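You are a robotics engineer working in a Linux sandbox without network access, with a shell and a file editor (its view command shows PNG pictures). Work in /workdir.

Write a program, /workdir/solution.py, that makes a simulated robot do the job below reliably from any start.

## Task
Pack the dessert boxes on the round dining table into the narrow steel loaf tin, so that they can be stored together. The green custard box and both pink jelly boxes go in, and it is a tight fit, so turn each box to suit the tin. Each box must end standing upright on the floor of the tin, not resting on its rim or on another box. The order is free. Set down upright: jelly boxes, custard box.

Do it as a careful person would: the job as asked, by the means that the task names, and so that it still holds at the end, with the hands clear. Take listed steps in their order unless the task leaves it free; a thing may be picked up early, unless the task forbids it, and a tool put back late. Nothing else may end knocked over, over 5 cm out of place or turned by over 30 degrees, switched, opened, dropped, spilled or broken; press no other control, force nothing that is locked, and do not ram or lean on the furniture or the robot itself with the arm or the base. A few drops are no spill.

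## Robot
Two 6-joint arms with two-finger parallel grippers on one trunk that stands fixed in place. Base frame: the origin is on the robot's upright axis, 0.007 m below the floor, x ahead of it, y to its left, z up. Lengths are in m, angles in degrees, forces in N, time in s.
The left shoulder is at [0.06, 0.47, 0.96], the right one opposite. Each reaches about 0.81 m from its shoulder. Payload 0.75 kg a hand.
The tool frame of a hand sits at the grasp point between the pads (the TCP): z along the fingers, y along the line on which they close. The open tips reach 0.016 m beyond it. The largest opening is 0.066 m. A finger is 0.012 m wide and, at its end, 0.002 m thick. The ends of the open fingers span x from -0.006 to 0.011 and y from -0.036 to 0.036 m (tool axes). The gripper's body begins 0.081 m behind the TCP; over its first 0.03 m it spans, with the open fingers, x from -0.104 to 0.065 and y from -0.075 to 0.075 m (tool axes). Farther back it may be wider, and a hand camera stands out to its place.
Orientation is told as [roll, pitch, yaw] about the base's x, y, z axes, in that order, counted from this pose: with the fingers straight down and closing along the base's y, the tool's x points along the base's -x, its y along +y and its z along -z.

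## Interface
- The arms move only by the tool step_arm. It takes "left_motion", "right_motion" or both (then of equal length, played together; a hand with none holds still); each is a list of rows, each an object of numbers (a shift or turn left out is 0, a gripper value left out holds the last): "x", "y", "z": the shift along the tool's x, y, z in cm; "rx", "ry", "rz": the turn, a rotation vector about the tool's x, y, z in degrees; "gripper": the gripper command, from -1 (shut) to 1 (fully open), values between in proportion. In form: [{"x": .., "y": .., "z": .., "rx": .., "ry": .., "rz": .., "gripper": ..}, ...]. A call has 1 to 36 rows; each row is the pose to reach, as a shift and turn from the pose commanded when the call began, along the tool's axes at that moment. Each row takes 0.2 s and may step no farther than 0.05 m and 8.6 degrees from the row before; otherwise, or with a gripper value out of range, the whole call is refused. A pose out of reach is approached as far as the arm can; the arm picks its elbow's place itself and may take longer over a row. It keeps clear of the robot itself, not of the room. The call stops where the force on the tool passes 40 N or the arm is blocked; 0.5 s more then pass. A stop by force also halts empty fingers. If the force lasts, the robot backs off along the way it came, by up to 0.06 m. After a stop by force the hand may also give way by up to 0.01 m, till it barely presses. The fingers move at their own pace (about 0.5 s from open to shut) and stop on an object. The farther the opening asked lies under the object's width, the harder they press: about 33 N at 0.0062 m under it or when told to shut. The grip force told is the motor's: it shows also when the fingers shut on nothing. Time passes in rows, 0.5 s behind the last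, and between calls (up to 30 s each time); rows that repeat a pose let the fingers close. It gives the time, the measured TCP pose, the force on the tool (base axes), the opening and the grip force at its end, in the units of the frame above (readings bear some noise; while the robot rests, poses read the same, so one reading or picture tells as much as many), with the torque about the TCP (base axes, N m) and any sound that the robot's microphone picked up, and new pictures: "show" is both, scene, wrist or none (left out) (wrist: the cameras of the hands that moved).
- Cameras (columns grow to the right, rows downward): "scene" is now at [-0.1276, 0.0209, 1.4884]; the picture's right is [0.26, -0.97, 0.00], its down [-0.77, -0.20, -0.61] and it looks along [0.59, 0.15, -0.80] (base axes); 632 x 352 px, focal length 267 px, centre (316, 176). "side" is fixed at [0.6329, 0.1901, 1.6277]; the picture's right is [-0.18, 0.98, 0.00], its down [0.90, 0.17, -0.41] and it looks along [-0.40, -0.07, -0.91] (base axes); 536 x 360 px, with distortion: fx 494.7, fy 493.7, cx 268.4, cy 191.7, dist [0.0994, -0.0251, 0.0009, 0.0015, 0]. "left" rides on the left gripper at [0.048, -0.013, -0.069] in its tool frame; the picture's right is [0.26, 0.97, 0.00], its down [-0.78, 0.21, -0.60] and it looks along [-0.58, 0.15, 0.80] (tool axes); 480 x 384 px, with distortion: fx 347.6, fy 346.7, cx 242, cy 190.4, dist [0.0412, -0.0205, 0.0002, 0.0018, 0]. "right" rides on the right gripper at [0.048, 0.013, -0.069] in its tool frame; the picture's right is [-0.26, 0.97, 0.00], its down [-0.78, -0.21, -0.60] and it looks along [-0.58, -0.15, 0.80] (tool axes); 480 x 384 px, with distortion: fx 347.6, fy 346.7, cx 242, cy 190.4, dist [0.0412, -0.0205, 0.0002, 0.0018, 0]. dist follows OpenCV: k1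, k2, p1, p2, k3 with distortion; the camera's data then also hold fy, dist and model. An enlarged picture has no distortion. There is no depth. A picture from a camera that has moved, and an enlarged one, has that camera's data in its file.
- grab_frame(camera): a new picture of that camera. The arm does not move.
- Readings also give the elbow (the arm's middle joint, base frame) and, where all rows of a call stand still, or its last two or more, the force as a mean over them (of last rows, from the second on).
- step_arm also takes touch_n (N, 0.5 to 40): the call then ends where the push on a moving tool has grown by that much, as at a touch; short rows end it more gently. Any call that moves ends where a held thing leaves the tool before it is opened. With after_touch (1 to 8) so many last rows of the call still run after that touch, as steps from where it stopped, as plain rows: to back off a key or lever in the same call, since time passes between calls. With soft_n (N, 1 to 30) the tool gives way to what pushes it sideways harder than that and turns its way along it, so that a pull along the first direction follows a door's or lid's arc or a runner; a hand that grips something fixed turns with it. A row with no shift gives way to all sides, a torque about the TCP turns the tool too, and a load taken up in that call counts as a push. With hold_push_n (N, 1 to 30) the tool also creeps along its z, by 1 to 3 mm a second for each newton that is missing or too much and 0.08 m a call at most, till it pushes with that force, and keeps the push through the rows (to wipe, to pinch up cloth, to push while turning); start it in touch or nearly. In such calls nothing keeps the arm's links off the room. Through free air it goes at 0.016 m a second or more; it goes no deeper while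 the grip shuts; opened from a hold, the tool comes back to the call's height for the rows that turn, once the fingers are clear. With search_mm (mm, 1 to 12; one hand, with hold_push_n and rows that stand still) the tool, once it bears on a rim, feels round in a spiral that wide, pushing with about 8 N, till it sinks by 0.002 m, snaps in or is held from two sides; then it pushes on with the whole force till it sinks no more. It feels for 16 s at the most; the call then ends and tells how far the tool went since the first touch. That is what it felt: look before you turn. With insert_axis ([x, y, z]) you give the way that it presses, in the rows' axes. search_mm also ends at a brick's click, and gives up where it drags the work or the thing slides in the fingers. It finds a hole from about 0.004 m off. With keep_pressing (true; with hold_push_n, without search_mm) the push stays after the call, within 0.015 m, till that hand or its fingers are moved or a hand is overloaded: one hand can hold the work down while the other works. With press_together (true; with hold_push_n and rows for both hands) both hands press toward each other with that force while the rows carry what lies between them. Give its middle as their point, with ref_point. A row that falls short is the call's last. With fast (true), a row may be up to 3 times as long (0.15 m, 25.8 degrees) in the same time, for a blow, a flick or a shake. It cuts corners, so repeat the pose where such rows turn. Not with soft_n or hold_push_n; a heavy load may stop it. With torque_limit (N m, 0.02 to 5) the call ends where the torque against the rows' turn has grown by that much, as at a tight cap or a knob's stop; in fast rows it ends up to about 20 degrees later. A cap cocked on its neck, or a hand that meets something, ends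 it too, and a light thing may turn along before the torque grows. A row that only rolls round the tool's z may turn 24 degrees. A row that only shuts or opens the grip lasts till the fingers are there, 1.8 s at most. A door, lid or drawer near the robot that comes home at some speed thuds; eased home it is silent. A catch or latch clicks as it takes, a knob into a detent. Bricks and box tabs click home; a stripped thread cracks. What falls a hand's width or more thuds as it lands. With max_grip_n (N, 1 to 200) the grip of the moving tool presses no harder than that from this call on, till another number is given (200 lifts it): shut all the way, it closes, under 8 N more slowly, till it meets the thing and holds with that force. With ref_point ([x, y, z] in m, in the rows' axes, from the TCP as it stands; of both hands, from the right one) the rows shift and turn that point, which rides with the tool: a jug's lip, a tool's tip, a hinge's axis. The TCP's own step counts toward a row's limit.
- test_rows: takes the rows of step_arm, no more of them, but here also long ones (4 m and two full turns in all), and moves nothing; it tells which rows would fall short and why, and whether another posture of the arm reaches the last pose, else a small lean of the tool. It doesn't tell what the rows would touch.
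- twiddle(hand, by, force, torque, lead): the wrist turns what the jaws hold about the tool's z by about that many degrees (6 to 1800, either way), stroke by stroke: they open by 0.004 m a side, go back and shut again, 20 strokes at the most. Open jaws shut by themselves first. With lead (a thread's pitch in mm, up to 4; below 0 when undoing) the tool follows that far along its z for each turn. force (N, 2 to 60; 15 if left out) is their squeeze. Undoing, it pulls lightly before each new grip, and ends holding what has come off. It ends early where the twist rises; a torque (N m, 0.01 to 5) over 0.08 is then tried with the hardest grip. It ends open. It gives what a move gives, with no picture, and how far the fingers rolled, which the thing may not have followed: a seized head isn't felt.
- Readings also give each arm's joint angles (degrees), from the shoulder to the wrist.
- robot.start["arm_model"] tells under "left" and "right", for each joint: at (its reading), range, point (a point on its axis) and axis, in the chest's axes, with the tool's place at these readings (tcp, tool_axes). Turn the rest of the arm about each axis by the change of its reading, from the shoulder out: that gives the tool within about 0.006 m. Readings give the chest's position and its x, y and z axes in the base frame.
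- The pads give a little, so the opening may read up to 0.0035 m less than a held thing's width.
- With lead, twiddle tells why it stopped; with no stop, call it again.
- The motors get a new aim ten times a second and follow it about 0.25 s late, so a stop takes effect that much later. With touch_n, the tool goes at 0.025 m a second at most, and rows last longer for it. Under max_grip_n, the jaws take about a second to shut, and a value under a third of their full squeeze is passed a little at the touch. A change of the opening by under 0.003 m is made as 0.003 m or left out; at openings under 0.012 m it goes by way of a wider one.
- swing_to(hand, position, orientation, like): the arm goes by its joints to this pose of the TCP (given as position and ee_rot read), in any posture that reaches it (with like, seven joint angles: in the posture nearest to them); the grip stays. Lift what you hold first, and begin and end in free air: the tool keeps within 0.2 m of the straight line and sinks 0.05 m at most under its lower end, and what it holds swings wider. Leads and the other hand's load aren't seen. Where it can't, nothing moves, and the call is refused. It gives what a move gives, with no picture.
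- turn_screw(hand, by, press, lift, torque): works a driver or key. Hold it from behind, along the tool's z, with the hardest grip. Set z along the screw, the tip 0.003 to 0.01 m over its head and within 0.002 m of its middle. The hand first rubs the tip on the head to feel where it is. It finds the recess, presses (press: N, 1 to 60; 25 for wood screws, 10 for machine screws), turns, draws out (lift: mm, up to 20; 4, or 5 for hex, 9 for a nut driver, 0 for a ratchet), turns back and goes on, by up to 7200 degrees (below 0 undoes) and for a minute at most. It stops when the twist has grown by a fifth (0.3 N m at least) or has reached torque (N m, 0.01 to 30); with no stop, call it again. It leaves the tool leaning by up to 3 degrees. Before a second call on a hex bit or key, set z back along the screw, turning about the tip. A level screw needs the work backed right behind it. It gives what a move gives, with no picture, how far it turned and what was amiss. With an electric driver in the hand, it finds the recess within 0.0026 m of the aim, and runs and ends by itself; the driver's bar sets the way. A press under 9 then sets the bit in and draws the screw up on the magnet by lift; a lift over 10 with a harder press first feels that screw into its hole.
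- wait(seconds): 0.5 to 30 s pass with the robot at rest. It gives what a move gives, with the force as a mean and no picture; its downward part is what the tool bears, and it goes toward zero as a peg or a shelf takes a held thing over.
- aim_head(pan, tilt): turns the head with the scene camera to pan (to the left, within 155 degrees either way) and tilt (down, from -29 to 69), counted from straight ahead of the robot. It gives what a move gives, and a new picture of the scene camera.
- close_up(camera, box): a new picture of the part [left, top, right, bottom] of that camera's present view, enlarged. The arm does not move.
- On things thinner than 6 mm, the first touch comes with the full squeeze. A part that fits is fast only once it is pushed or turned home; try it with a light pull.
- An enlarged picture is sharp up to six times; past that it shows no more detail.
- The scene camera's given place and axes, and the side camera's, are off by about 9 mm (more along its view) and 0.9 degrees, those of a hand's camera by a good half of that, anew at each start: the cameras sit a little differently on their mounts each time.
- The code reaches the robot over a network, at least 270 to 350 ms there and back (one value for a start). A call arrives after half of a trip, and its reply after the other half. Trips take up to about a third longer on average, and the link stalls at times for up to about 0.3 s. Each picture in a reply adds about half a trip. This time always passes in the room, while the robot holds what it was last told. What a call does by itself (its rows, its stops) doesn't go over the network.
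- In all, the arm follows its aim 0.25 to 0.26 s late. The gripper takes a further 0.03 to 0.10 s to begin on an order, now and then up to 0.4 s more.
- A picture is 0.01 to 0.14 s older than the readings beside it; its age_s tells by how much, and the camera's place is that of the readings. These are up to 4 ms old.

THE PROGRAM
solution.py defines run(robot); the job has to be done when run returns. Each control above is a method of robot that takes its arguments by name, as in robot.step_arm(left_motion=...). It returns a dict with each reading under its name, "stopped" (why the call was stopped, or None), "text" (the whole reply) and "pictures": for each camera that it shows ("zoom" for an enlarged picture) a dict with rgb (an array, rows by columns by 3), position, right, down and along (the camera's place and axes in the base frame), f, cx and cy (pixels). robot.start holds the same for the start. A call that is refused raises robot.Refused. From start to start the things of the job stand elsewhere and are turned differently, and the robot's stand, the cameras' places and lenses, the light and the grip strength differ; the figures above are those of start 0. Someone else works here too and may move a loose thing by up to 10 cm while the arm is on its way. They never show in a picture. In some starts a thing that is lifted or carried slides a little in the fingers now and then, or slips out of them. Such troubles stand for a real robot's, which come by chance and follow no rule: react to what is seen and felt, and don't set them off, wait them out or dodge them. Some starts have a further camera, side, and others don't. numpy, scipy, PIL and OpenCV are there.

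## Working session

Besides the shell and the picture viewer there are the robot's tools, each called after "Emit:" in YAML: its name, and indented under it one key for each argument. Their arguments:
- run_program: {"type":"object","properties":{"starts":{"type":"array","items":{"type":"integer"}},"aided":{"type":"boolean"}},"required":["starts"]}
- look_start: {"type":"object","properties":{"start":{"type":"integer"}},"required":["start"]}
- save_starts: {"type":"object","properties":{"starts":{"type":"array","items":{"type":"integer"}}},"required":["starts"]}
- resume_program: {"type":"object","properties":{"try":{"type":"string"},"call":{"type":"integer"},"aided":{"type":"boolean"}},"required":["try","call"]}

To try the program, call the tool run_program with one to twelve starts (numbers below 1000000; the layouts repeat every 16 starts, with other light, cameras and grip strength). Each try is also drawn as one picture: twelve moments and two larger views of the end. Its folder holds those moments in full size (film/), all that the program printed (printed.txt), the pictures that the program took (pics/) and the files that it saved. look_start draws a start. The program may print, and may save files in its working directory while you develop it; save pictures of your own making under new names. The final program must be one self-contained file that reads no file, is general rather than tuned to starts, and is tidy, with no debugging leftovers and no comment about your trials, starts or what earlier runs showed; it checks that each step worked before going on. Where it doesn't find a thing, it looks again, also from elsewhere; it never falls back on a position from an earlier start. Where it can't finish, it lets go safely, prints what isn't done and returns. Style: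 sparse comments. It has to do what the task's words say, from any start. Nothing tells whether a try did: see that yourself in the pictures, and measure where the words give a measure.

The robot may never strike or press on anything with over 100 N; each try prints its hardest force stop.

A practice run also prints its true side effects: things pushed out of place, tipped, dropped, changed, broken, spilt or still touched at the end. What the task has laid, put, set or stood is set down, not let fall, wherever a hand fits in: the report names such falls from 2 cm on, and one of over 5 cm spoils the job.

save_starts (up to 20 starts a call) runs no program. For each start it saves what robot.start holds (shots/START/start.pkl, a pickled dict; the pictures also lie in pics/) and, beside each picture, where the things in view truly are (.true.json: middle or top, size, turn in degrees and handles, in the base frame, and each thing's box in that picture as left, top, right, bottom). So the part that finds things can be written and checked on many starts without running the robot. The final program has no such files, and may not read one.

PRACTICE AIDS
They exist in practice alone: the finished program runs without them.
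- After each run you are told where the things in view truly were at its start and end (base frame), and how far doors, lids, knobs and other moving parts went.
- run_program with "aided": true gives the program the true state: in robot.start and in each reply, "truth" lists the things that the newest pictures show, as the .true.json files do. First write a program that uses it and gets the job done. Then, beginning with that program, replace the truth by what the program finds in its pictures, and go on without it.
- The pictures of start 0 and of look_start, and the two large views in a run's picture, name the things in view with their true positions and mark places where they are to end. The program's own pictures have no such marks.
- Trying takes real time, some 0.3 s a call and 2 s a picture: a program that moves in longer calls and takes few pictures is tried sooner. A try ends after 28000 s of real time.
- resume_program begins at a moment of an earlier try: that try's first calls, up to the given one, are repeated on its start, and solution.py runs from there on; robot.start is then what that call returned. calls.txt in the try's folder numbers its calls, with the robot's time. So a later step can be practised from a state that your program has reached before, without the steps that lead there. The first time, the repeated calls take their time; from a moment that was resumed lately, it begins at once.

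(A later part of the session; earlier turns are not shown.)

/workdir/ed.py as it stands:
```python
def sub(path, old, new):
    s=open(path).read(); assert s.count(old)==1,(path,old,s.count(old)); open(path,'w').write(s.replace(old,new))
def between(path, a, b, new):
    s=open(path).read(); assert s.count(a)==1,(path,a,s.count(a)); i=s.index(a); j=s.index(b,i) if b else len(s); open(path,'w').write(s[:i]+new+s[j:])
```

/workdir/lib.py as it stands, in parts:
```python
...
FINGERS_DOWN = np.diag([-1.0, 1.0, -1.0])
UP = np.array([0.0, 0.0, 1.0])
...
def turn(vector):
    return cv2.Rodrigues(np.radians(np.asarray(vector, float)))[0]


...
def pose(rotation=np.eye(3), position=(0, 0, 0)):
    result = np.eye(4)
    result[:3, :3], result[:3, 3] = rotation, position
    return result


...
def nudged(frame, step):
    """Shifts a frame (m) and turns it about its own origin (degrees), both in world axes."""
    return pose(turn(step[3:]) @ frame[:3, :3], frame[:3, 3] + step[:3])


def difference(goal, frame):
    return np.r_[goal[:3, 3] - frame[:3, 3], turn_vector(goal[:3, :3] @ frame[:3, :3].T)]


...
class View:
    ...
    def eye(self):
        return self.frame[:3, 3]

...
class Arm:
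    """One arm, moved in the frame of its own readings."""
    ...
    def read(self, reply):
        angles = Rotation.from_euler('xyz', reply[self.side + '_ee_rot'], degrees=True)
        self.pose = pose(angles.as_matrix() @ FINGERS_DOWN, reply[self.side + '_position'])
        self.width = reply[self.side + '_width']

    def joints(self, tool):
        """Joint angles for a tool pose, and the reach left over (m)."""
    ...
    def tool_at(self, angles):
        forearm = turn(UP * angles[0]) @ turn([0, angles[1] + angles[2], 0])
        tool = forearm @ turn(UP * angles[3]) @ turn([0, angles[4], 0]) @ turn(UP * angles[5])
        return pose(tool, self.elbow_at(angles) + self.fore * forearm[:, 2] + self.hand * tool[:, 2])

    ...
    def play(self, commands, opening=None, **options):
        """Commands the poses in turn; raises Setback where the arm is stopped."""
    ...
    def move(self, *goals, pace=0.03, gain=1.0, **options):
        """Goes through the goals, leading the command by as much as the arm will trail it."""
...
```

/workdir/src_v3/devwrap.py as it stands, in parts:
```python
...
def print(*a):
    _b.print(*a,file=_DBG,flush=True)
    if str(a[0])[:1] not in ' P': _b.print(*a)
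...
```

```bash
cd /workdir && cat > tq.py <<'E'
import sys,pickle
from lib import *
np.set_printoptions(precision=2,suppress=True,linewidth=190)
class R: pass
def jac(a,q):
    T=a.tool_at(q); J=[]
    for i in range(6):
        d=difference(a.tool_at(q+np.eye(6)[i]*0.01),T); d[3:]=np.radians(d[3:]); J.append(d/np.radians(0.01))
    return np.array(J).T
def series(run):
    L=[x for x in pickle.load(open(f'runs/{run}/log.pkl','rb')) if x[0]!='note']
    r=R(); r.start=L[0][2]; A={s:Arm(r,s) for s in('left','right')}
    for i,(n,k,rep) in enumerate(L):
        for s,a in A.items():
            if n=='step_arm' and s+'_motion' in k:
                w=k[s+'_motion'][-1]; q0=a.joints(a.pose)[0]; c0=a.joints(a.command)[0]
                a.command=a.command@pose(turn([w['rx'],w['ry'],w['rz']]),np.array([w['x'],w['y'],w['z']])/100)
                a.read(rep)
                if rep['stopped']: a.command=a.pose.copy()
                q=a.joints(a.pose)[0]; c=a.joints(a.command)[0]
                tau=-jac(a,q).T@np.r_[rep[s+'_ft_force'],rep[s+'_torque']]
                yield dict(i=i,s=s,a=a,n=len(k[s+'_motion']),q=q,dq=q-q0,dc=c-c0,e=c-q,tau=tau,F=np.array(rep[s+'_ft_force']),stop=rep['stopped'],t=rep['t'],ce=difference(a.command,a.pose),text=rep['text'])
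if __name__=='__main__':
    for d in series(sys.argv[1]):
        if int(sys.argv[2])<=d['i']<=int(sys.argv[3]):
            print(d['i'],d['s'][0],d['n'],'q',d['q'][1:3],'moved',d['dq'][1:3],'dcmd',d['dc'][1:3],'err',d['e'][1:3],'tau',d['tau'][[0,1,2,4]],'F%.0f'%np.linalg.norm(d['F']),'STOP' if d['stop'] else '')
E
python tq.py 022_start1011 120 260; python - <<'E'
from tq import *
for d in series('022_start1011'):
    if d['i'] in (139,199): print(d['text'])
E
```

```text
122 l 18 q [46.73 54.49] moved [ 72.18 -57.15] dcmd [ 73.76 -57.71] err [ 0.33 -0.28] tau [ 3.89  0.15 -4.01 -4.76] F25 
125 l 5 q [55.88 44.12] moved [  9.15 -10.37] dcmd [ 8.84 -9.94] err [0.02 0.15] tau [ 3.75 -0.44 -4.27 -5.23] F30 
127 l 2 q [56.31 44.61] moved [0.43 0.49] dcmd [0.38 0.84] err [-0.02  0.51] tau [ 3.24  1.7  -1.46 -2.92] F19 
128 l 2 q [56.38 44.41] moved [ 0.08 -0.19] dcmd [-1.07  0.07] err [-1.17  0.77] tau [0.22 0.18 0.43 0.32] F2 
130 l 5 q [59.61 46.62] moved [3.22 2.21] dcmd [4.4  2.45] err [0.   1.01] tau [ 1.5   2.64  0.53 -1.56] F8 
131 l 2 q [60.16 46.6 ] moved [ 0.55 -0.01] dcmd [ 0.47 -0.6 ] err [-0.08  0.43] tau [ 5.41  0.97 -3.44 -4.85] F31 
133 l 1 q [60.16 46.62] moved [0.   0.01] dcmd [0. 0.] err [-0.08  0.41] tau [ 4.56  1.64 -2.48 -4.16] F27 
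139 l 9 q [59.68 42.78] moved [-0.48 -3.83] dcmd [-0.4  -4.25] err [0. 0.] tau [-1.75  1.07  1.98  1.64] F11 STOP
140 l 1 q [59.54 43.39] moved [-0.14  0.6 ] dcmd [0. 0.] err [ 0.14 -0.6 ] tau [-2.25  1.4   2.24  1.77] F12 
141 l 2 q [59.47 43.68] moved [-0.08  0.29] dcmd [-1.91 -0.99] err [-1.7  -1.89] tau [-0.68 -6.5  -3.28  0.66] F11 
142 l 3 q [59.36 42.06] moved [-0.1  -1.62] dcmd [-0.64 -1.6 ] err [-2.23 -1.87] tau [-0.15 -7.18 -3.17  1.03] F13 
143 l 2 q [58.52 42.61] moved [-0.85  0.56] dcmd [1.38 2.42] err [0. 0.] tau [ 4.65 -2.27 -5.47 -5.45] F33 STOP
144 l 1 q [58.52 42.61] moved [0. 0.] dcmd [0. 0.] err [0. 0.] tau [ 4.98 -2.71 -5.85 -5.67] F34 
145 l 4 q [58.67 45.54] moved [0.15 2.92] dcmd [-1.28  2.55] err [-1.43 -0.38] tau [-3.85 -2.48  2.23  4.32] F29 
146 l 2 q [58.6  45.19] moved [-0.07 -0.35] dcmd [-0.38 -1.4 ] err [-1.75 -1.43] tau [ 1.39 -6.6  -4.65 -1.  ] F12 
147 l 2 q [58.54 44.65] moved [-0.06 -0.55] dcmd [-0.37 -0.47] err [-2.05 -1.35] tau [-0.13 -6.94 -3.82  0.31] F11 
148 l 2 q [58.59 44.54] moved [ 0.05 -0.11] dcmd [-0.32  0.75] err [-2.42 -0.5 ] tau [-4.46 -4.5   1.28  4.91] F31 
149 l 2 q [58.55 44.59] moved [-0.04  0.05] dcmd [-0.28  0.2 ] err [-2.66 -0.35] tau [-0.79 -6.43 -2.08  2.07] F16 
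151 l 2 q [58.57 44.78] moved [0.02 0.19] dcmd [1.93 0.16] err [-0.76 -0.38] tau [ 1.17 -2.29 -2.19 -1.09] F8 
152 l 3 q [58.6  44.69] moved [ 0.03 -0.09] dcmd [0.96 0.06] err [ 0.17 -0.24] tau [ 3.86 -0.9  -3.77 -4.32] F25 
153 l 3 q [59.58 44.61] moved [ 0.98 -0.09] dcmd [0.99 0.15] err [ 0.18 -0.  ] tau [ 0.05  0.82 -0.42 -1.29] F7 
155 l 2 q [59.62 44.51] moved [ 0.04 -0.09] dcmd [0.21 0.07] err [0.35 0.16] tau [-0.55  1.87  1.25  0.05] F4 
156 l 2 q [59.95 44.54] moved [0.33 0.03] dcmd [0.22 0.06] err [0.24 0.19] tau [ 1.99  0.65 -1.08 -2.2 ] F11 
157 l 2 q [60.18 44.59] moved [0.23 0.05] dcmd [0.22 0.05] err [0.23 0.19] tau [ 0.5   1.27 -0.35 -1.56] F8 
158 l 2 q [60.55 44.6 ] moved [0.37 0.01] dcmd [0.22 0.05] err [0.09 0.22] tau [ 2.37  0.58 -1.96 -3.19] F17 
159 l 2 q [60.68 44.54] moved [ 0.12 -0.06] dcmd [0.23 0.04] err [0.19 0.32] tau [ 1.41  1.13 -0.35 -1.59] F8 
160 l 2 q [60.84 44.66] moved [0.16 0.12] dcmd [0.23 0.03] err [0.26 0.23] tau [ 1.34  1.21 -0.12 -1.4 ] F6 
161 l 2 q [60.9 44.7] moved [0.06 0.04] dcmd [0.24 0.02] err [0.44 0.22] tau [ 1.76  1.97 -0.49 -2.34] F13 
162 l 2 q [60.89 44.78] moved [-0.01  0.08] dcmd [0.24 0.02] err [0.69 0.15] tau [ 1.89  1.61 -1.36 -3.12] F17 
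163 l 1 q [60.98 44.62] moved [ 0.1  -0.16] dcmd [-0.98 -0.12] err [-0.39  0.2 ] tau [-2.43  0.68  1.94  2.08] F12 
164 l 1 q [60.9  44.72] moved [-0.08  0.11] dcmd [0. 0.] err [-0.3   0.09] tau [-1.6   0.5   2.17  2.48] F14 
165 l 3 q [59.46 44.77] moved [-1.44  0.04] dcmd [-3.06 -0.58] err [-1.93 -0.52] tau [ 0.79 -6.38 -3.89 -0.22] F10 
166 l 5 q [57.28 40.38] moved [-2.19 -4.38] dcmd [-2.24 -4.43] err [-1.99 -0.57] tau [-0.09 -5.67 -3.35 -0.11] F9 
167 l 26 q [-27.53 112.98] moved [-84.8  72.6] dcmd [-82.94  72.19] err [-0.12 -0.98] tau [ 0.09 -0.11  4.15  2.05] F15 
168 l 1 q [-27.67 113.14] moved [-0.15  0.15] dcmd [0. 0.] err [ 0.02 -1.13] tau [-0.33  0.04  4.1   1.95] F14 
174 r 17 q [50.96 47.15] moved [ 77.09 -65.59] dcmd [ 76.61 -64.22] err [-1.09  1.41] tau [-3.13  0.26 -3.58 -4.92] F25 
177 r 5 q [55.62 45.46] moved [ 4.67 -1.68] dcmd [ 4.91 -1.89] err [-0.85  1.2 ] tau [-3.08  0.73 -2.65 -4.09] F22 
179 r 2 q [55.72 47.84] moved [0.09 2.38] dcmd [-2.34  2.69] err [-3.29  1.51] tau [ 5.62 -1.62  3.74  5.53] F34 
180 r 2 q [55.26 47.82] moved [-0.45 -0.02] dcmd [-0.65 -0.06] err [-3.49  1.48] tau [ 3.81 -3.44  1.48  3.84] F26 
181 r 2 q [55.15 47.99] moved [-0.11  0.18] dcmd [-0.19  0.07] err [-3.57  1.38] tau [ 2.1  -3.96 -0.06  2.69] F17 
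182 r 2 q [54.66 48.21] moved [-0.49  0.22] dcmd [-0.12 -0.04] err [-3.2   1.12] tau [ 1.75 -3.64 -0.3   2.22] F14 
184 r 5 q [57.19 50.82] moved [2.53 2.61] dcmd [4.95 3.73] err [-0.78  2.25] tau [0.71 4.13 3.39 0.82] F9 
185 r 2 q [58.94 50.29] moved [ 1.75 -0.53] dcmd [ 1.55 -1.19] err [-0.97  1.59] tau [-4.04 -0.64 -4.84 -4.93] F31 
186 r 2 q [58.98 50.32] moved [0.04 0.03] dcmd [-0.91 -0.15] err [-1.92  1.42] tau [-1.7  -1.66 -2.74 -1.9 ] F13 
187 r 2 q [58.99 50.01] moved [ 0.01 -0.3 ] dcmd [-1.04 -0.31] err [-2.98  1.41] tau [ 0.54 -3.86 -2.14  0.13] F6 
189 r 2 q [59.04 50.05] moved [0.05 0.04] dcmd [-0.83  1.14] err [-3.86  2.51] tau [ 3.65 -3.24  2.1   4.79] F28 
190 r 2 q [58.41 50.14] moved [-0.63  0.08] dcmd [-0.71  0.43] err [-3.93  2.85] tau [ 4.79 -2.79  3.4   5.67] F35 
192 r 1 q [57.96 51.25] moved [-0.45  1.11] dcmd [0. 0.] err [-3.48  1.74] tau [3.8  1.38 4.99 4.66] F28 
198 r 9 q [52.86 41.15] moved [ -5.1 -10.1] dcmd [ -5.62 -11.49] err [-4.    0.34] tau [-0.52 -7.05 -4.07 -0.2 ] F11 
199 r 2 q [51.28 41.95] moved [-1.58  0.8 ] dcmd [2.42 0.45] err [0. 0.] tau [-2.5  -2.03 -3.6  -3.11] F19 STOP
200 r 1 q [51.26 41.98] moved [-0.02  0.04] dcmd [0. 0.] err [ 0.02 -0.04] tau [-2.42 -2.7  -3.78 -2.88] F18 
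201 r 3 q [52.32 41.08] moved [ 1.06 -0.9 ] dcmd [ 1.39 -0.96] err [ 0.35 -0.09] tau [-3.96 -1.53 -4.03 -4.35] F24 
202 r 8 q [56.51 47.85] moved [4.2  6.77] dcmd [4.01 8.1 ] err [0.16 1.24] tau [1.28 2.87 2.52 0.89] F8 
203 r 2 q [56.56 49.1 ] moved [0.04 1.25] dcmd [-2.15  1.16] err [-2.03  1.15] tau [ 3.81 -1.63  3.04  4.35] F28 
204 r 2 q [56.49 49.3 ] moved [-0.06  0.2 ] dcmd [-0.21 -0.7 ] err [-2.18  0.25] tau [ 2.24 -4.32 -0.44  2.28] F16 
205 r 2 q [56.49 49.28] moved [-0.01 -0.02] dcmd [-0.16 -0.34] err [-2.33 -0.08] tau [ 0.64 -6.22 -2.52  0.9 ] F12 
207 r 3 q [56.57 49.5 ] moved [0.09 0.21] dcmd [2.48 0.78] err [0.07 0.5 ] tau [-1.36 -0.7  -1.95 -1.94] F10 
208 r 3 q [57.58 49.33] moved [ 1.   -0.17] dcmd [ 1.   -0.28] err [0.07 0.38] tau [-5.21 -1.65 -5.81 -5.46] F34 
210 r 2 q [57.54 49.39] moved [-0.04  0.06] dcmd [0.23 0.05] err [0.33 0.37] tau [-0.36  0.56 -0.26 -0.69] F4 
211 r 2 q [57.61 49.35] moved [ 0.08 -0.03] dcmd [0.23 0.04] err [0.48 0.45] tau [-0.86  1.79  0.25 -1.05] F6 
212 r 2 q [57.87 49.3 ] moved [ 0.26 -0.05] dcmd [0.23 0.04] err [0.46 0.53] tau [ 0.12  1.48  0.94 -0.13] F3 
213 r 2 q [58.46 49.15] moved [ 0.59 -0.15] dcmd [0.24 0.03] err [0.1  0.72] tau [-3.21 -0.42 -3.05 -3.58] F19 
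214 r 2 q [58.4 49.3] moved [-0.06  0.15] dcmd [0.24 0.02] err [0.41 0.59] tau [0.24 1.83 1.6  0.33] F5 
215 r 2 q [58.55 49.32] moved [0.15 0.02] dcmd [0.24 0.02] err [0.49 0.58] tau [ 0.11  1.93  1.27 -0.09] F4 
216 r 2 q [58.81 49.38] moved [0.25 0.06] dcmd [0.25 0.01] err [0.49 0.54] tau [0.25 2.67 1.84 0.08] F5 
217 r 2 q [58.87 49.32] moved [ 0.07 -0.06] dcmd [0.25 0.  ] err [0.67 0.6 ] tau [-0.52  2.09  0.36 -1.15] F6 
218 r 2 q [58.97 49.33] moved [0.1  0.01] dcmd [ 0.25 -0.  ] err [0.82 0.59] tau [-1.35  2.37 -0.14 -2.03] F11 
219 r 2 q [58.98 49.45] moved [0.01 0.12] dcmd [ 0.25 -0.01] err [1.07 0.46] tau [-1.04  2.83  0.08 -2.03] F11 
220 r 1 q [59.01 49.38] moved [ 0.03 -0.07] dcmd [-1.05 -0.01] err [-0.01  0.53] tau [-1.44  0.71  0.04 -0.59] F4 
221 r 1 q [58.99 49.49] moved [-0.02  0.11] dcmd [0. 0.] err [0.01 0.42] tau [-1.47  0.24 -1.2  -1.28] F10 
222 r 3 q [57.39 49.42] moved [-1.6  -0.07] dcmd [-3.23 -0.16] err [-1.62  0.33] tau [ 4.   -2.78  2.95  5.47] F32 
223 r 4 q [54.46 47.68] moved [-2.93 -1.75] dcmd [-2.87 -2.96] err [-1.56 -0.89] tau [-0.8  -5.39 -3.56 -0.46] F9 
224 r 22 q [-26.4  112.05] moved [-80.87  64.37] dcmd [-79.78  65.25] err [-0.47 -0.02] tau [-0.27 -0.24  4.11  2.1 ] F15 
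225 r 1 q [-26.48 112.22] moved [-0.07  0.17] dcmd [0. 0.] err [-0.39 -0.18] tau [ 0.06 -0.08  3.98  2.19] F14 
231 r 18 q [47.11 51.31] moved [ 73.59 -60.9 ] dcmd [ 75.38 -61.67] err [ 1.4  -0.95] tau [-3.72 -0.15 -4.77 -5.6 ] F29 
234 r 7 q [57.51 41.84] moved [10.4  -9.47] dcmd [ 9.89 -8.6 ] err [ 0.89 -0.08] tau [-4.6  -0.8  -4.66 -5.97] F32 
236 r 5 q [57.07 45.02] moved [-0.44  3.18] dcmd [-3.62  4.96] err [-2.29  1.7 ] tau [ 6.33 -1.98  4.05  6.36] F39 
237 r 2 q [55.44 46.88] moved [-1.63  1.85] dcmd [-1.2   0.96] err [-1.86  0.81] tau [ 3.85 -1.18  3.17  4.43] F28 
239 r 5 q [57.95 49.43] moved [2.51 2.55] dcmd [5.32 2.45] err [0.95 0.71] tau [1.48 3.29 2.66 0.74] F8 
240 r 2 q [59.51 48.87] moved [ 1.56 -0.56] dcmd [ 1.64 -1.75] err [ 1.02 -0.48] tau [-4.45  0.04 -4.42 -5.51] F31 
241 r 2 q [59.6 48.3] moved [ 0.09 -0.57] dcmd [ 0.01 -0.4 ] err [ 0.95 -0.31] tau [-4.42 -0.39 -4.61 -5.03] F32 
242 r 2 q [59.65 47.58] moved [ 0.05 -0.72] dcmd [-0.31  0.02] err [0.59 0.42] tau [-3.57  0.55 -2.95 -3.81] F24 
244 r 1 q [59.59 47.74] moved [-0.05  0.15] dcmd [0. 0.] err [0.64 0.27] tau [-3.47  0.22 -3.12 -3.75] F24 
250 r 10 q [58.44 43.44] moved [-1.15 -4.3 ] dcmd [-1.79 -4.57] err [0. 0.] tau [2.68 1.27 2.74 2.49] F16 STOP
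251 r 1 q [58.44 43.44] moved [0. 0.] dcmd [0. 0.] err [0. 0.] tau [1.93 1.47 2.73 2.26] F15 
252 r 5 q [58.72 47.22] moved [0.28 3.79] dcmd [0.28 3.79] err [0. 0.] tau [-2.75 -2.06 -3.95 -3.1 ] F20 STOP
253 r 1 q [58.73 47.2 ] moved [ 0.01 -0.02] dcmd [0. 0.] err [-0.01  0.02] tau [-3.55 -1.92 -3.78 -3.17] F20 
254 r 3 q [58.09 47.21] moved [-0.63  0.01] dcmd [-2.75 -1.07] err [-2.13 -1.06] tau [ 1.15 -6.93 -2.67  1.65] F14 
255 r 3 q [57.42 45.13] moved [-0.68 -2.08] dcmd [-0.91 -1.39] err [-2.36 -0.37] tau [-0.78 -8.18 -5.01 -0.46] F13 
257 r 4 q [57.15 46.35] moved [-0.26  1.22] dcmd [2.1  1.59] err [0. 0.] tau [-4.15 -3.21 -5.8  -4.67] F29 STOP
258 r 1 q [57.14 46.36] moved [-0.01  0.01] dcmd [0. 0.] err [ 0.01 -0.01] tau [-4.04 -2.72 -5.05 -4.29] F25 
259 r 2 q [57.17 46.29] moved [ 0.03 -0.07] dcmd [0.19 0.11] err [0.18 0.18] tau [-3.08 -2.15 -4.35 -3.96] F22 
260 r 2 q [57.2  46.24] moved [ 0.03 -0.05] dcmd [0.2 0.1] err [0.34 0.33] tau [-0.65  0.95 -0.25 -1.18] F5 
t: 194.3
left_position: [0.552, -0.0052, 0.8902]
left_ee_rot: [11.1, 57.7, 101.8]
left_ft_force: [9.9, -5.2, 0.7]
left_torque: [0.16, 0.11, -0.39]
left_width: 0.0471
left_finger_force: 13.4
left_joint angles: [31.6, 59.7, 0.0, 42.9, 60.4, 57.7, 101.9]
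left_elbow: [0.306, 0.318, 1.06]
right_position: [0.2831, -0.4689, 1.0734]
right_ee_rot: [2.3, -0.6, 0.0]
right_ft_force: [-1.0, 0.3, -1.3]
right_torque: [0.03, -0.36, -0.01]
right_width: 0.066
right_finger_force: 0.1
right_joint angles: [-1.8, -26.1, 0.0, 112.8, 2.4, 92.8, -1.7]
right_elbow: [-0.018, -0.4681, 1.256]
left joints allow a turn about the tool's z of: [270.0, -70.0]
chest position: [0.0001, -0.0001, 0.96]
chest axes: [[1.0, 0.0, 0.0], [0.0, 1.0, 0.0], [0.0, 0.0, 1.0]]
head pan, tilt: [0.0, 52.0]
stops so far: 1, the hardest at 40 N
stopped in row 7 (left hand): the force on the tool passed its limit at 40 N (the readings are from after the stop); the commanded pose is now the measured one
t: 274.1
left_position: [0.2794, 0.47, 1.0776]
left_ee_rot: [-2.2, -1.9, 0.1]
left_ft_force: [-3.7, 0.0, -4.3]
left_torque: [0.01, -0.16, -0.01]
left_width: 0.066
left_finger_force: 0.0
left_joint angles: [-2.1, -27.6, 0.0, 113.1, 2.3, 92.7, -1.9]
left_elbow: [-0.026, 0.4669, 1.2538]
right_position: [0.5519, -0.002, 0.9778]
right_ee_rot: [5.9, 57.7, -84.8]
right_ft_force: [-16.0, -9.5, -3.9]
right_torque: [0.22, -0.13, -0.32]
right_width: 0.0471
right_finger_force: 12.6
right_joint angles: [31.5, 51.4, 0.0, 41.8, 54.6, 60.4, 102.5]
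right_elbow: [0.2912, -0.328, 1.1011]
right joints allow a turn about the tool's z of: [70.0, -270.0]
chest position: [0.0001, -0.0001, 0.96]
chest axes: [[1.0, 0.0, -0.0001], [0.0, 1.0, 0.0], [0.0001, 0.0, 1.0]]
head pan, tilt: [0.0, 52.0]
stops so far: 3, the hardest at 40 N
stopped in row 2 (right hand): the force on the tool passed its limit at 40 N (the readings are from after the stop); the commanded pose is now the measured one
```

```bash
cd /workdir && python - <<'E'
from ed import sub
sub('tq.py',"T=a.tool_at(q); J=[]","W=pose(position=UP*-a.hand); T=a.tool_at(q)@W; J=[]")
sub('tq.py',"np.eye(6)[i]*0.01),T)","np.eye(6)[i]*0.01)@W,T)")
sub('tq.py',"d['tau'][[0,1,2,4]]","d['tau'][[0,1,2]]")
E
python tq.py 022_start1011 120 225; python tq.py 022_start90909 112 155
```

```text
122 l 18 q [46.73 54.49] moved [ 72.18 -57.15] dcmd [ 73.76 -57.71] err [ 0.33 -0.28] tau [ 0.23  2.59 -1.57] F25 
125 l 5 q [55.88 44.12] moved [  9.15 -10.37] dcmd [ 8.84 -9.94] err [0.02 0.15] tau [-0.54  2.45 -1.39] F30 
127 l 2 q [56.31 44.61] moved [0.43 0.49] dcmd [0.38 0.84] err [-0.02  0.51] tau [0.35 3.27 0.11] F19 
128 l 2 q [56.38 44.41] moved [ 0.08 -0.19] dcmd [-1.07  0.07] err [-1.17  0.77] tau [ 0.49 -0.06  0.19] F2 
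130 l 5 q [59.61 46.62] moved [3.22 2.21] dcmd [4.4  2.45] err [0.   1.01] tau [0.5  2.82 0.71] F8 
131 l 2 q [60.16 46.6 ] moved [ 0.55 -0.01] dcmd [ 0.47 -0.6 ] err [-0.08  0.43] tau [ 0.81  3.41 -1.01] F31 
133 l 1 q [60.16 46.62] moved [0.   0.01] dcmd [0. 0.] err [-0.08  0.41] tau [ 0.6   3.62 -0.51] F27 
139 l 9 q [59.68 42.78] moved [-0.48 -3.83] dcmd [-0.4  -4.25] err [0. 0.] tau [-0.05 -0.16  0.75] F11 STOP
140 l 1 q [59.54 43.39] moved [-0.14  0.6 ] dcmd [0. 0.] err [ 0.14 -0.6 ] tau [-0.4   0.06  0.9 ] F12 
141 l 2 q [59.47 43.68] moved [-0.08  0.29] dcmd [-1.91 -0.99] err [-1.7  -1.89] tau [-0.37 -5.85 -2.64] F11 
142 l 3 q [59.36 42.06] moved [-0.1  -1.62] dcmd [-0.64 -1.6 ] err [-2.23 -1.87] tau [ 0.72 -6.93 -2.92] F13 
143 l 2 q [58.52 42.61] moved [-0.85  0.56] dcmd [1.38 2.42] err [0. 0.] tau [-0.16  1.29 -1.91] F33 STOP
144 l 1 q [58.52 42.61] moved [0. 0.] dcmd [0. 0.] err [0. 0.] tau [ 0.02  0.99 -2.16] F34 
145 l 4 q [58.67 45.54] moved [0.15 2.92] dcmd [-1.28  2.55] err [-1.43 -0.38] tau [ 0.28 -4.68  0.04] F29 
146 l 2 q [58.6  45.19] moved [-0.07 -0.35] dcmd [-0.38 -1.4 ] err [-1.75 -1.43] tau [ 0.24 -5.03 -3.08] F12 
147 l 2 q [58.54 44.65] moved [-0.06 -0.55] dcmd [-0.37 -0.47] err [-2.05 -1.35] tau [-0.07 -6.02 -2.89] F11 
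148 l 2 q [58.59 44.54] moved [ 0.05 -0.11] dcmd [-0.32  0.75] err [-2.42 -0.5 ] tau [-0.1  -6.5  -0.72] F31 
149 l 2 q [58.55 44.59] moved [-0.04  0.05] dcmd [-0.28  0.2 ] err [-2.66 -0.35] tau [ 0.73 -6.54 -2.18] F16 
151 l 2 q [58.57 44.78] moved [0.02 0.19] dcmd [1.93 0.16] err [-0.76 -0.38] tau [ 0.1  -1.34 -1.24] F8 
152 l 3 q [58.6  44.69] moved [ 0.03 -0.09] dcmd [0.96 0.06] err [ 0.17 -0.24] tau [ 0.22  1.41 -1.47] F25 
153 l 3 q [59.58 44.61] moved [ 0.98 -0.09] dcmd [0.99 0.15] err [ 0.18 -0.  ] tau [-0.69  1.25  0.01] F7 
155 l 2 q [59.62 44.51] moved [ 0.04 -0.09] dcmd [0.21 0.07] err [0.35 0.16] tau [-0.15  1.39  0.76] F4 
156 l 2 q [59.95 44.54] moved [0.33 0.03] dcmd [0.22 0.06] err [0.24 0.19] tau [ 0.48  1.44 -0.29] F11 
157 l 2 q [60.18 44.59] moved [0.23 0.05] dcmd [0.22 0.05] err [0.23 0.19] tau [-0.43  1.72  0.1 ] F8 
158 l 2 q [60.55 44.6 ] moved [0.37 0.01] dcmd [0.22 0.05] err [0.09 0.22] tau [-0.02  1.96 -0.58] F17 
159 l 2 q [60.68 44.54] moved [ 0.12 -0.06] dcmd [0.23 0.04] err [0.19 0.32] tau [0.4  1.55 0.08] F8 
160 l 2 q [60.84 44.66] moved [0.16 0.12] dcmd [0.23 0.03] err [0.26 0.23] tau [0.52 1.5  0.16] F6 
161 l 2 q [60.9 44.7] moved [0.06 0.04] dcmd [0.24 0.02] err [0.44 0.22] tau [0.1  2.68 0.22] F13 
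162 l 2 q [60.89 44.78] moved [-0.01  0.08] dcmd [0.24 0.02] err [0.69 0.15] tau [-0.38  2.76 -0.21] F17 
163 l 1 q [60.98 44.62] moved [ 0.1  -0.16] dcmd [-0.98 -0.12] err [-0.39  0.2 ] tau [-0.62 -0.4   0.86] F12 
164 l 1 q [60.9  44.72] moved [-0.08  0.11] dcmd [0. 0.] err [-0.3   0.09] tau [ 0.36 -0.77  0.9 ] F14 
165 l 3 q [59.46 44.77] moved [-1.44  0.04] dcmd [-3.06 -0.58] err [-1.93 -0.52] tau [ 0.3  -5.24 -2.76] F10 
166 l 5 q [57.28 40.38] moved [-2.19 -4.38] dcmd [-2.24 -4.43] err [-1.99 -0.57] tau [-0.31 -4.7  -2.39] F9 
167 l 26 q [-27.53 112.98] moved [-84.8  72.6] dcmd [-82.94  72.19] err [-0.12 -0.98] tau [ 0.2  -2.59  1.67] F15 
168 l 1 q [-27.67 113.14] moved [-0.15  0.15] dcmd [0. 0.] err [ 0.02 -1.13] tau [-0.23 -2.29  1.77] F14 
174 r 17 q [50.96 47.15] moved [ 77.09 -65.59] dcmd [ 76.61 -64.22] err [-1.09  1.41] tau [ 0.64  2.84 -0.99] F25 
177 r 5 q [55.62 45.46] moved [ 4.67 -1.68] dcmd [ 4.91 -1.89] err [-0.85  1.2 ] tau [-0.02  2.7  -0.68] F22 
179 r 2 q [55.72 47.84] moved [0.09 2.38] dcmd [-2.34  2.69] err [-3.29  1.51] tau [ 0.67 -4.65  0.71] F34 
180 r 2 q [55.26 47.82] moved [-0.45 -0.02] dcmd [-0.65 -0.06] err [-3.49  1.48] tau [ 0.17 -5.36 -0.44] F26 
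181 r 2 q [55.15 47.99] moved [-0.11  0.18] dcmd [-0.19  0.07] err [-3.57  1.38] tau [-0.08 -4.88 -0.97] F17 
182 r 2 q [54.66 48.21] moved [-0.49  0.22] dcmd [-0.12 -0.04] err [-3.2   1.12] tau [ 0.04 -4.27 -0.93] F14 
184 r 5 q [57.19 50.82] moved [2.53 2.61] dcmd [4.95 3.73] err [-0.78  2.25] tau [-0.38  2.84  2.09] F9 
185 r 2 q [58.94 50.29] moved [ 1.75 -0.53] dcmd [ 1.55 -1.19] err [-0.97  1.59] tau [ 0.35  2.2  -2.  ] F31 
186 r 2 q [58.98 50.32] moved [0.04 0.03] dcmd [-0.91 -0.15] err [-1.92  1.42] tau [ 0.13 -0.28 -1.36] F13 
187 r 2 q [58.99 50.01] moved [ 0.01 -0.3 ] dcmd [-1.04 -0.31] err [-2.98  1.41] tau [ 0.4  -3.36 -1.64] F6 
189 r 2 q [59.04 50.05] moved [0.05 0.04] dcmd [-0.83  1.14] err [-3.86  2.51] tau [-0.06 -5.14  0.2 ] F28 
190 r 2 q [58.41 50.14] moved [-0.63  0.08] dcmd [-0.71  0.43] err [-3.93  2.85] tau [-0.05 -5.51  0.68] F35 
192 r 1 q [57.96 51.25] moved [-0.45  1.11] dcmd [0. 0.] err [-3.48  1.74] tau [-0.17 -1.37  2.24] F28 
198 r 9 q [52.86 41.15] moved [ -5.1 -10.1] dcmd [ -5.62 -11.49] err [-4.    0.34] tau [-0.36 -6.02 -3.03] F11 
199 r 2 q [51.28 41.95] moved [-1.58  0.8 ] dcmd [2.42 0.45] err [0. 0.] tau [ 0.16  0.31 -1.26] F19 STOP
200 r 1 q [51.26 41.98] moved [-0.02  0.04] dcmd [0. 0.] err [ 0.02 -0.04] tau [ 0.04 -0.44 -1.51] F18 
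201 r 3 q [52.32 41.08] moved [ 1.06 -0.9 ] dcmd [ 1.39 -0.96] err [ 0.35 -0.09] tau [-0.43  1.32 -1.18] F24 
202 r 8 q [56.51 47.85] moved [4.2  6.77] dcmd [4.01 8.1 ] err [0.16 1.24] tau [0.22 1.8  1.45] F8 
203 r 2 q [56.56 49.1 ] moved [0.04 1.25] dcmd [-2.15  1.16] err [-2.03  1.15] tau [-0.22 -4.1   0.57] F28 
204 r 2 q [56.49 49.3 ] moved [-0.06  0.2 ] dcmd [-0.21 -0.7 ] err [-2.18  0.25] tau [ 0.16 -5.09 -1.21] F16 
205 r 2 q [56.49 49.28] moved [-0.01 -0.02] dcmd [-0.16 -0.34] err [-2.33 -0.08] tau [-0.36 -6.06 -2.36] F12 
207 r 3 q [56.57 49.5 ] moved [0.09 0.21] dcmd [2.48 0.78] err [0.07 0.5 ] tau [ 0.07  0.36 -0.89] F10 
208 r 3 q [57.58 49.33] moved [ 1.   -0.17] dcmd [ 1.   -0.28] err [0.07 0.38] tau [-0.25  1.83 -2.33] F34 
210 r 2 q [57.54 49.39] moved [-0.04  0.06] dcmd [0.23 0.05] err [0.33 0.37] tau [0.14 0.83 0.01] F4 
211 r 2 q [57.61 49.35] moved [ 0.08 -0.03] dcmd [0.23 0.04] err [0.48 0.45] tau [-0.18  1.98  0.44] F6 
212 r 2 q [57.87 49.3 ] moved [ 0.26 -0.05] dcmd [0.23 0.04] err [0.46 0.53] tau [-0.12  1.12  0.58] F3 
213 r 2 q [58.46 49.15] moved [ 0.59 -0.15] dcmd [0.24 0.03] err [0.1  0.72] tau [-0.49  1.38 -1.25] F19 
214 r 2 q [58.4 49.3] moved [-0.06  0.15] dcmd [0.24 0.02] err [0.41 0.59] tau [-0.42  1.12  0.89] F5 
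215 r 2 q [58.55 49.32] moved [0.15 0.02] dcmd [0.24 0.02] err [0.49 0.58] tau [-0.19  1.46  0.8 ] F4 
216 r 2 q [58.81 49.38] moved [0.25 0.06] dcmd [0.25 0.01] err [0.49 0.54] tau [-0.18  2.02  1.19] F5 
217 r 2 q [58.87 49.32] moved [ 0.07 -0.06] dcmd [0.25 0.  ] err [0.67 0.6 ] tau [0.08 2.19 0.46] F6 
218 r 2 q [58.97 49.33] moved [0.1  0.01] dcmd [ 0.25 -0.  ] err [0.82 0.59] tau [-0.09  2.82  0.32] F11 
219 r 2 q [58.98 49.45] moved [0.01 0.12] dcmd [ 0.25 -0.01] err [1.07 0.46] tau [0.2  3.23 0.48] F11 
220 r 1 q [59.01 49.38] moved [ 0.03 -0.07] dcmd [-1.05 -0.01] err [-0.01  0.53] tau [-0.88  0.89  0.22] F4 
221 r 1 q [58.99 49.49] moved [-0.02  0.11] dcmd [0. 0.] err [0.01 0.42] tau [-0.01  1.13 -0.31] F10 
222 r 3 q [57.39 49.42] moved [-1.6  -0.07] dcmd [-3.23 -0.16] err [-1.62  0.33] tau [-0.25 -5.22  0.51] F32 
223 r 4 q [54.46 47.68] moved [-2.93 -1.75] dcmd [-2.87 -2.96] err [-1.56 -0.89] tau [-0.16 -4.22 -2.39] F9 
224 r 22 q [-26.4  112.05] moved [-80.87  64.37] dcmd [-79.78  65.25] err [-0.47 -0.02] tau [-0.37 -2.79  1.56] F15 
225 r 1 q [-26.48 112.22] moved [-0.07  0.17] dcmd [0. 0.] err [-0.39 -0.18] tau [-0.04 -2.48  1.58] F14 
112 l 19 q [48.18 43.76] moved [ 74.02 -70.14] dcmd [ 74.25 -68.27] err [-0.39  0.87] tau [-0.38  2.5  -1.39] F33 
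115 l 6 q [51.92 44.14] moved [3.74 0.38] dcmd [ 3.91 -0.01] err [-0.22  0.48] tau [ 0.31  2.09 -0.26] F14 
117 l 2 q [51.96 44.21] moved [0.03 0.07] dcmd [ 0.36 -0.14] err [0.1  0.28] tau [ 0.26  2.6  -0.05] F18 
118 l 2 q [52.71 43.73] moved [ 0.76 -0.48] dcmd [ 0.4  -0.25] err [-0.26  0.51] tau [-0.15  2.8  -1.31] F34 
119 l 2 q [52.77 44.17] moved [0.06 0.45] dcmd [-1.76  0.65] err [-2.08  0.71] tau [-0.37 -3.19  0.88] F30 
120 l 2 q [52.78 43.17] moved [ 0.01 -1.01] dcmd [-0.49 -0.8 ] err [-2.58  0.91] tau [-0.22 -4.48  0.3 ] F33 
122 l 5 q [54.07 48.8 ] moved [1.28 5.63] dcmd [4.05 5.44] err [0.18 0.72] tau [0.34 2.35 1.66] F8 
123 l 2 q [55.8  47.04] moved [ 1.73 -1.76] dcmd [ 1.6  -2.42] err [0.05 0.06] tau [ 0.31  2.62 -1.6 ] F33 
124 l 2 q [56.07 45.94] moved [ 0.28 -1.1 ] dcmd [-0.61 -0.12] err [-0.83  1.03] tau [-0.17  1.95 -1.44] F29 
125 l 2 q [56.   46.72] moved [-0.08  0.77] dcmd [-1.53  1.08] err [-2.29  1.34] tau [-0.13 -2.71  1.23] F30 
127 l 1 q [56.03 47.36] moved [0.03 0.64] dcmd [0. 0.] err [-2.32  0.7 ] tau [ 0.15  0.45 -0.73] F12 
131 l 8 q [54.22 34.37] moved [ -1.81 -12.98] dcmd [ -2.38 -13.4 ] err [-2.89  0.28] tau [ 0.04 -5.15 -2.74] F11 
132 l 2 q [52.93 35.48] moved [-1.29  1.11] dcmd [1.61 0.82] err [0. 0.] tau [ 0.04  1.12 -1.17] F30 STOP
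133 l 1 q [52.93 35.48] moved [0. 0.] dcmd [0. 0.] err [0. 0.] tau [ 0.27  1.28 -1.06] F29 
134 l 19 q [57.9  26.81] moved [ 4.96 -8.67] dcmd [  6.17 -10.4 ] err [ 1.2  -1.73] tau [0.3  1.01 0.69] F9 
135 l 19 q [58.05 37.46] moved [ 0.15 10.65] dcmd [-0.08 12.1 ] err [ 0.97 -0.28] tau [0.01 2.46 1.66] F10 
137 l 3 q [59.15 37.33] moved [ 1.1  -0.12] dcmd [0.56 0.73] err [0.43 0.57] tau [-0.06  1.35  0.9 ] F6 
138 l 3 q [59.22 38.55] moved [0.06 1.21] dcmd [0.09 1.38] err [0.46 0.74] tau [-0.1   2.27  1.5 ] F9 
140 l 2 q [59.47 38.66] moved [0.26 0.11] dcmd [0.16 0.17] err [0.36 0.8 ] tau [-0.18  2.24  1.14] F5 
141 l 2 q [59.59 38.86] moved [0.11 0.2 ] dcmd [0.16 0.16] err [0.41 0.76] tau [-0.55  2.51  1.42] F7 
142 l 2 q [59.72 38.99] moved [0.14 0.13] dcmd [0.17 0.15] err [0.44 0.79] tau [-0.63  1.76  1.29] F9 
143 l 2 q [59.96 39.04] moved [0.23 0.05] dcmd [0.17 0.14] err [0.38 0.89] tau [-0.39  2.4   1.55] F9 
144 l 2 q [60.07 39.27] moved [0.12 0.23] dcmd [0.18 0.14] err [0.43 0.79] tau [-0.24  2.12  1.34] F8 
145 l 2 q [60.24 39.07] moved [ 0.16 -0.2 ] dcmd [0.18 0.13] err [0.45 1.12] tau [-0.23  3.14  1.88] F9 
146 l 2 q [60.2  39.28] moved [-0.04  0.21] dcmd [0.18 0.12] err [0.68 1.02] tau [0.52 5.   3.53] F19 
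147 l 2 q [60.24 39.2 ] moved [ 0.05 -0.08] dcmd [0.19 0.11] err [0.82 1.21] tau [0.26 6.82 3.2 ] F12 
148 l 1 q [60.19 39.33] moved [-0.05  0.12] dcmd [-0.77 -0.52] err [0.1  0.57] tau [0.05 1.65 0.38] F8 
149 l 1 q [60.23 39.25] moved [ 0.03 -0.08] dcmd [0. 0.] err [0.07 0.65] tau [-0.43  1.04 -0.96] F22 
150 l 3 q [59.71 38.83] moved [-0.51 -0.42] dcmd [-2.82 -1.4 ] err [-2.24 -0.33] tau [-0.05 -4.88 -2.5 ] F10 
151 l 12 q [59.51 28.81] moved [ -0.2  -10.01] dcmd [-0.47 -9.11] err [-2.51  0.57] tau [ 0.03 -4.13 -2.16] F10 
152 l 36 q [58.55 29.67] moved [-0.96  0.86] dcmd [1.55 0.29] err [0. 0.] tau [ 0.12  1.05 -0.77] F30 STOP
153 l 36 q [57.62 31.27] moved [-0.93  1.6 ] dcmd [-0.93  1.6 ] err [0. 0.] tau [ 0.33  2.54 -0.34] F33 STOP
154 l 36 q [56.78 34.01] moved [-0.83  2.73] dcmd [-0.83  2.73] err [0. 0.] tau [-0.31  2.42 -0.63] F34 STOP
155 l 36 q [-24.36 117.24] moved [-81.14  83.23] dcmd [-80.59  81.59] err [ 0.56 -1.64] tau [-0.17  1.42 -2.42] F14 
```

```bash
cd /workdir && cat > exp_fr.py <<'E'

def run(robot):
    np.set_printoptions(precision=1,suppress=True)
    arms=[Arm(robot,s) for s in ('left','right')]
    for arm in arms:
        arm.move(pose(FINGERS_DOWN, arm.shoulder + [0.22, 0, 0.1]))
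    for arm in arms:
        def tool(elev,elbow,swing=0):
            bend=elbow-11.3; pitch=90-elev-bend/2-11.3
            return arm.tool_at(np.array([swing,pitch,elbow,0,150-pitch-elbow,0]))
        def rows(qs):
            lead=difference(arm.command,arm.pose)
            cmds=[nudged(tool(*q),lead) for q in qs]
            try: arm.play(cmds+cmds[-1:])
            except Setback as e: return 'STOP%s'%str(e).split()[3]
            return 'ok'
        def now():
            q=arm.joints(arm.pose)[0]; return np.array([90-q[1]-11.3-(q[2]-11.3)/2,q[2],q[0]])
        def joint(d2,d3,n,d1=0):
            a=now(); d=np.array([-d2-d3/2,d3,d1])
            return rows([a+d*k/n for k in range(1,n+1)])
        def goto(elev,elbow):
            for _ in range(6):
                a=now(); d3=elbow-a[1]; d2=-(elev-a[0])-d3/2
                if abs(d3)<2 and abs(d2)<3 and abs(a[2])<2: return
                parts=[(0,d3),(d2,0)] if d3<0 or d2>0 else [(d2,0),(0,d3)]
                for p in parts: joint(*p,int(max(abs(p[0])/3,abs(p[1])/4))+1,-now()[2])
        arm.path=lambda s,g,p,t: [g]
        for elbow in (48,40,32):
            out=[]
            for name,d2,d3,n in (('vert',-7,-9,8),('vertfast',-7,-9,3),('sh',-12,0,8),('shfast',-12,0,3),('sh-',-12,-1.5,8),('elb',0,12,8),('elbfast',0,12,2),('elb+',1.5,12,8),('retr',-10,20,10),('retrfast',-10,20,2),('shdown',8,0,6),('elbup',0,-8,6),('ext',4,-8,6)):
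                goto(12,elbow); out.append(name+':'+joint(d2,d3,n))
            print(arm.side,elbow,' '.join(o for o in out if 'STOP' in o))
        goto(30,90)
E
(cat lib.py; cat exp_fr.py) > solution.py
```

```text
(no output)
```

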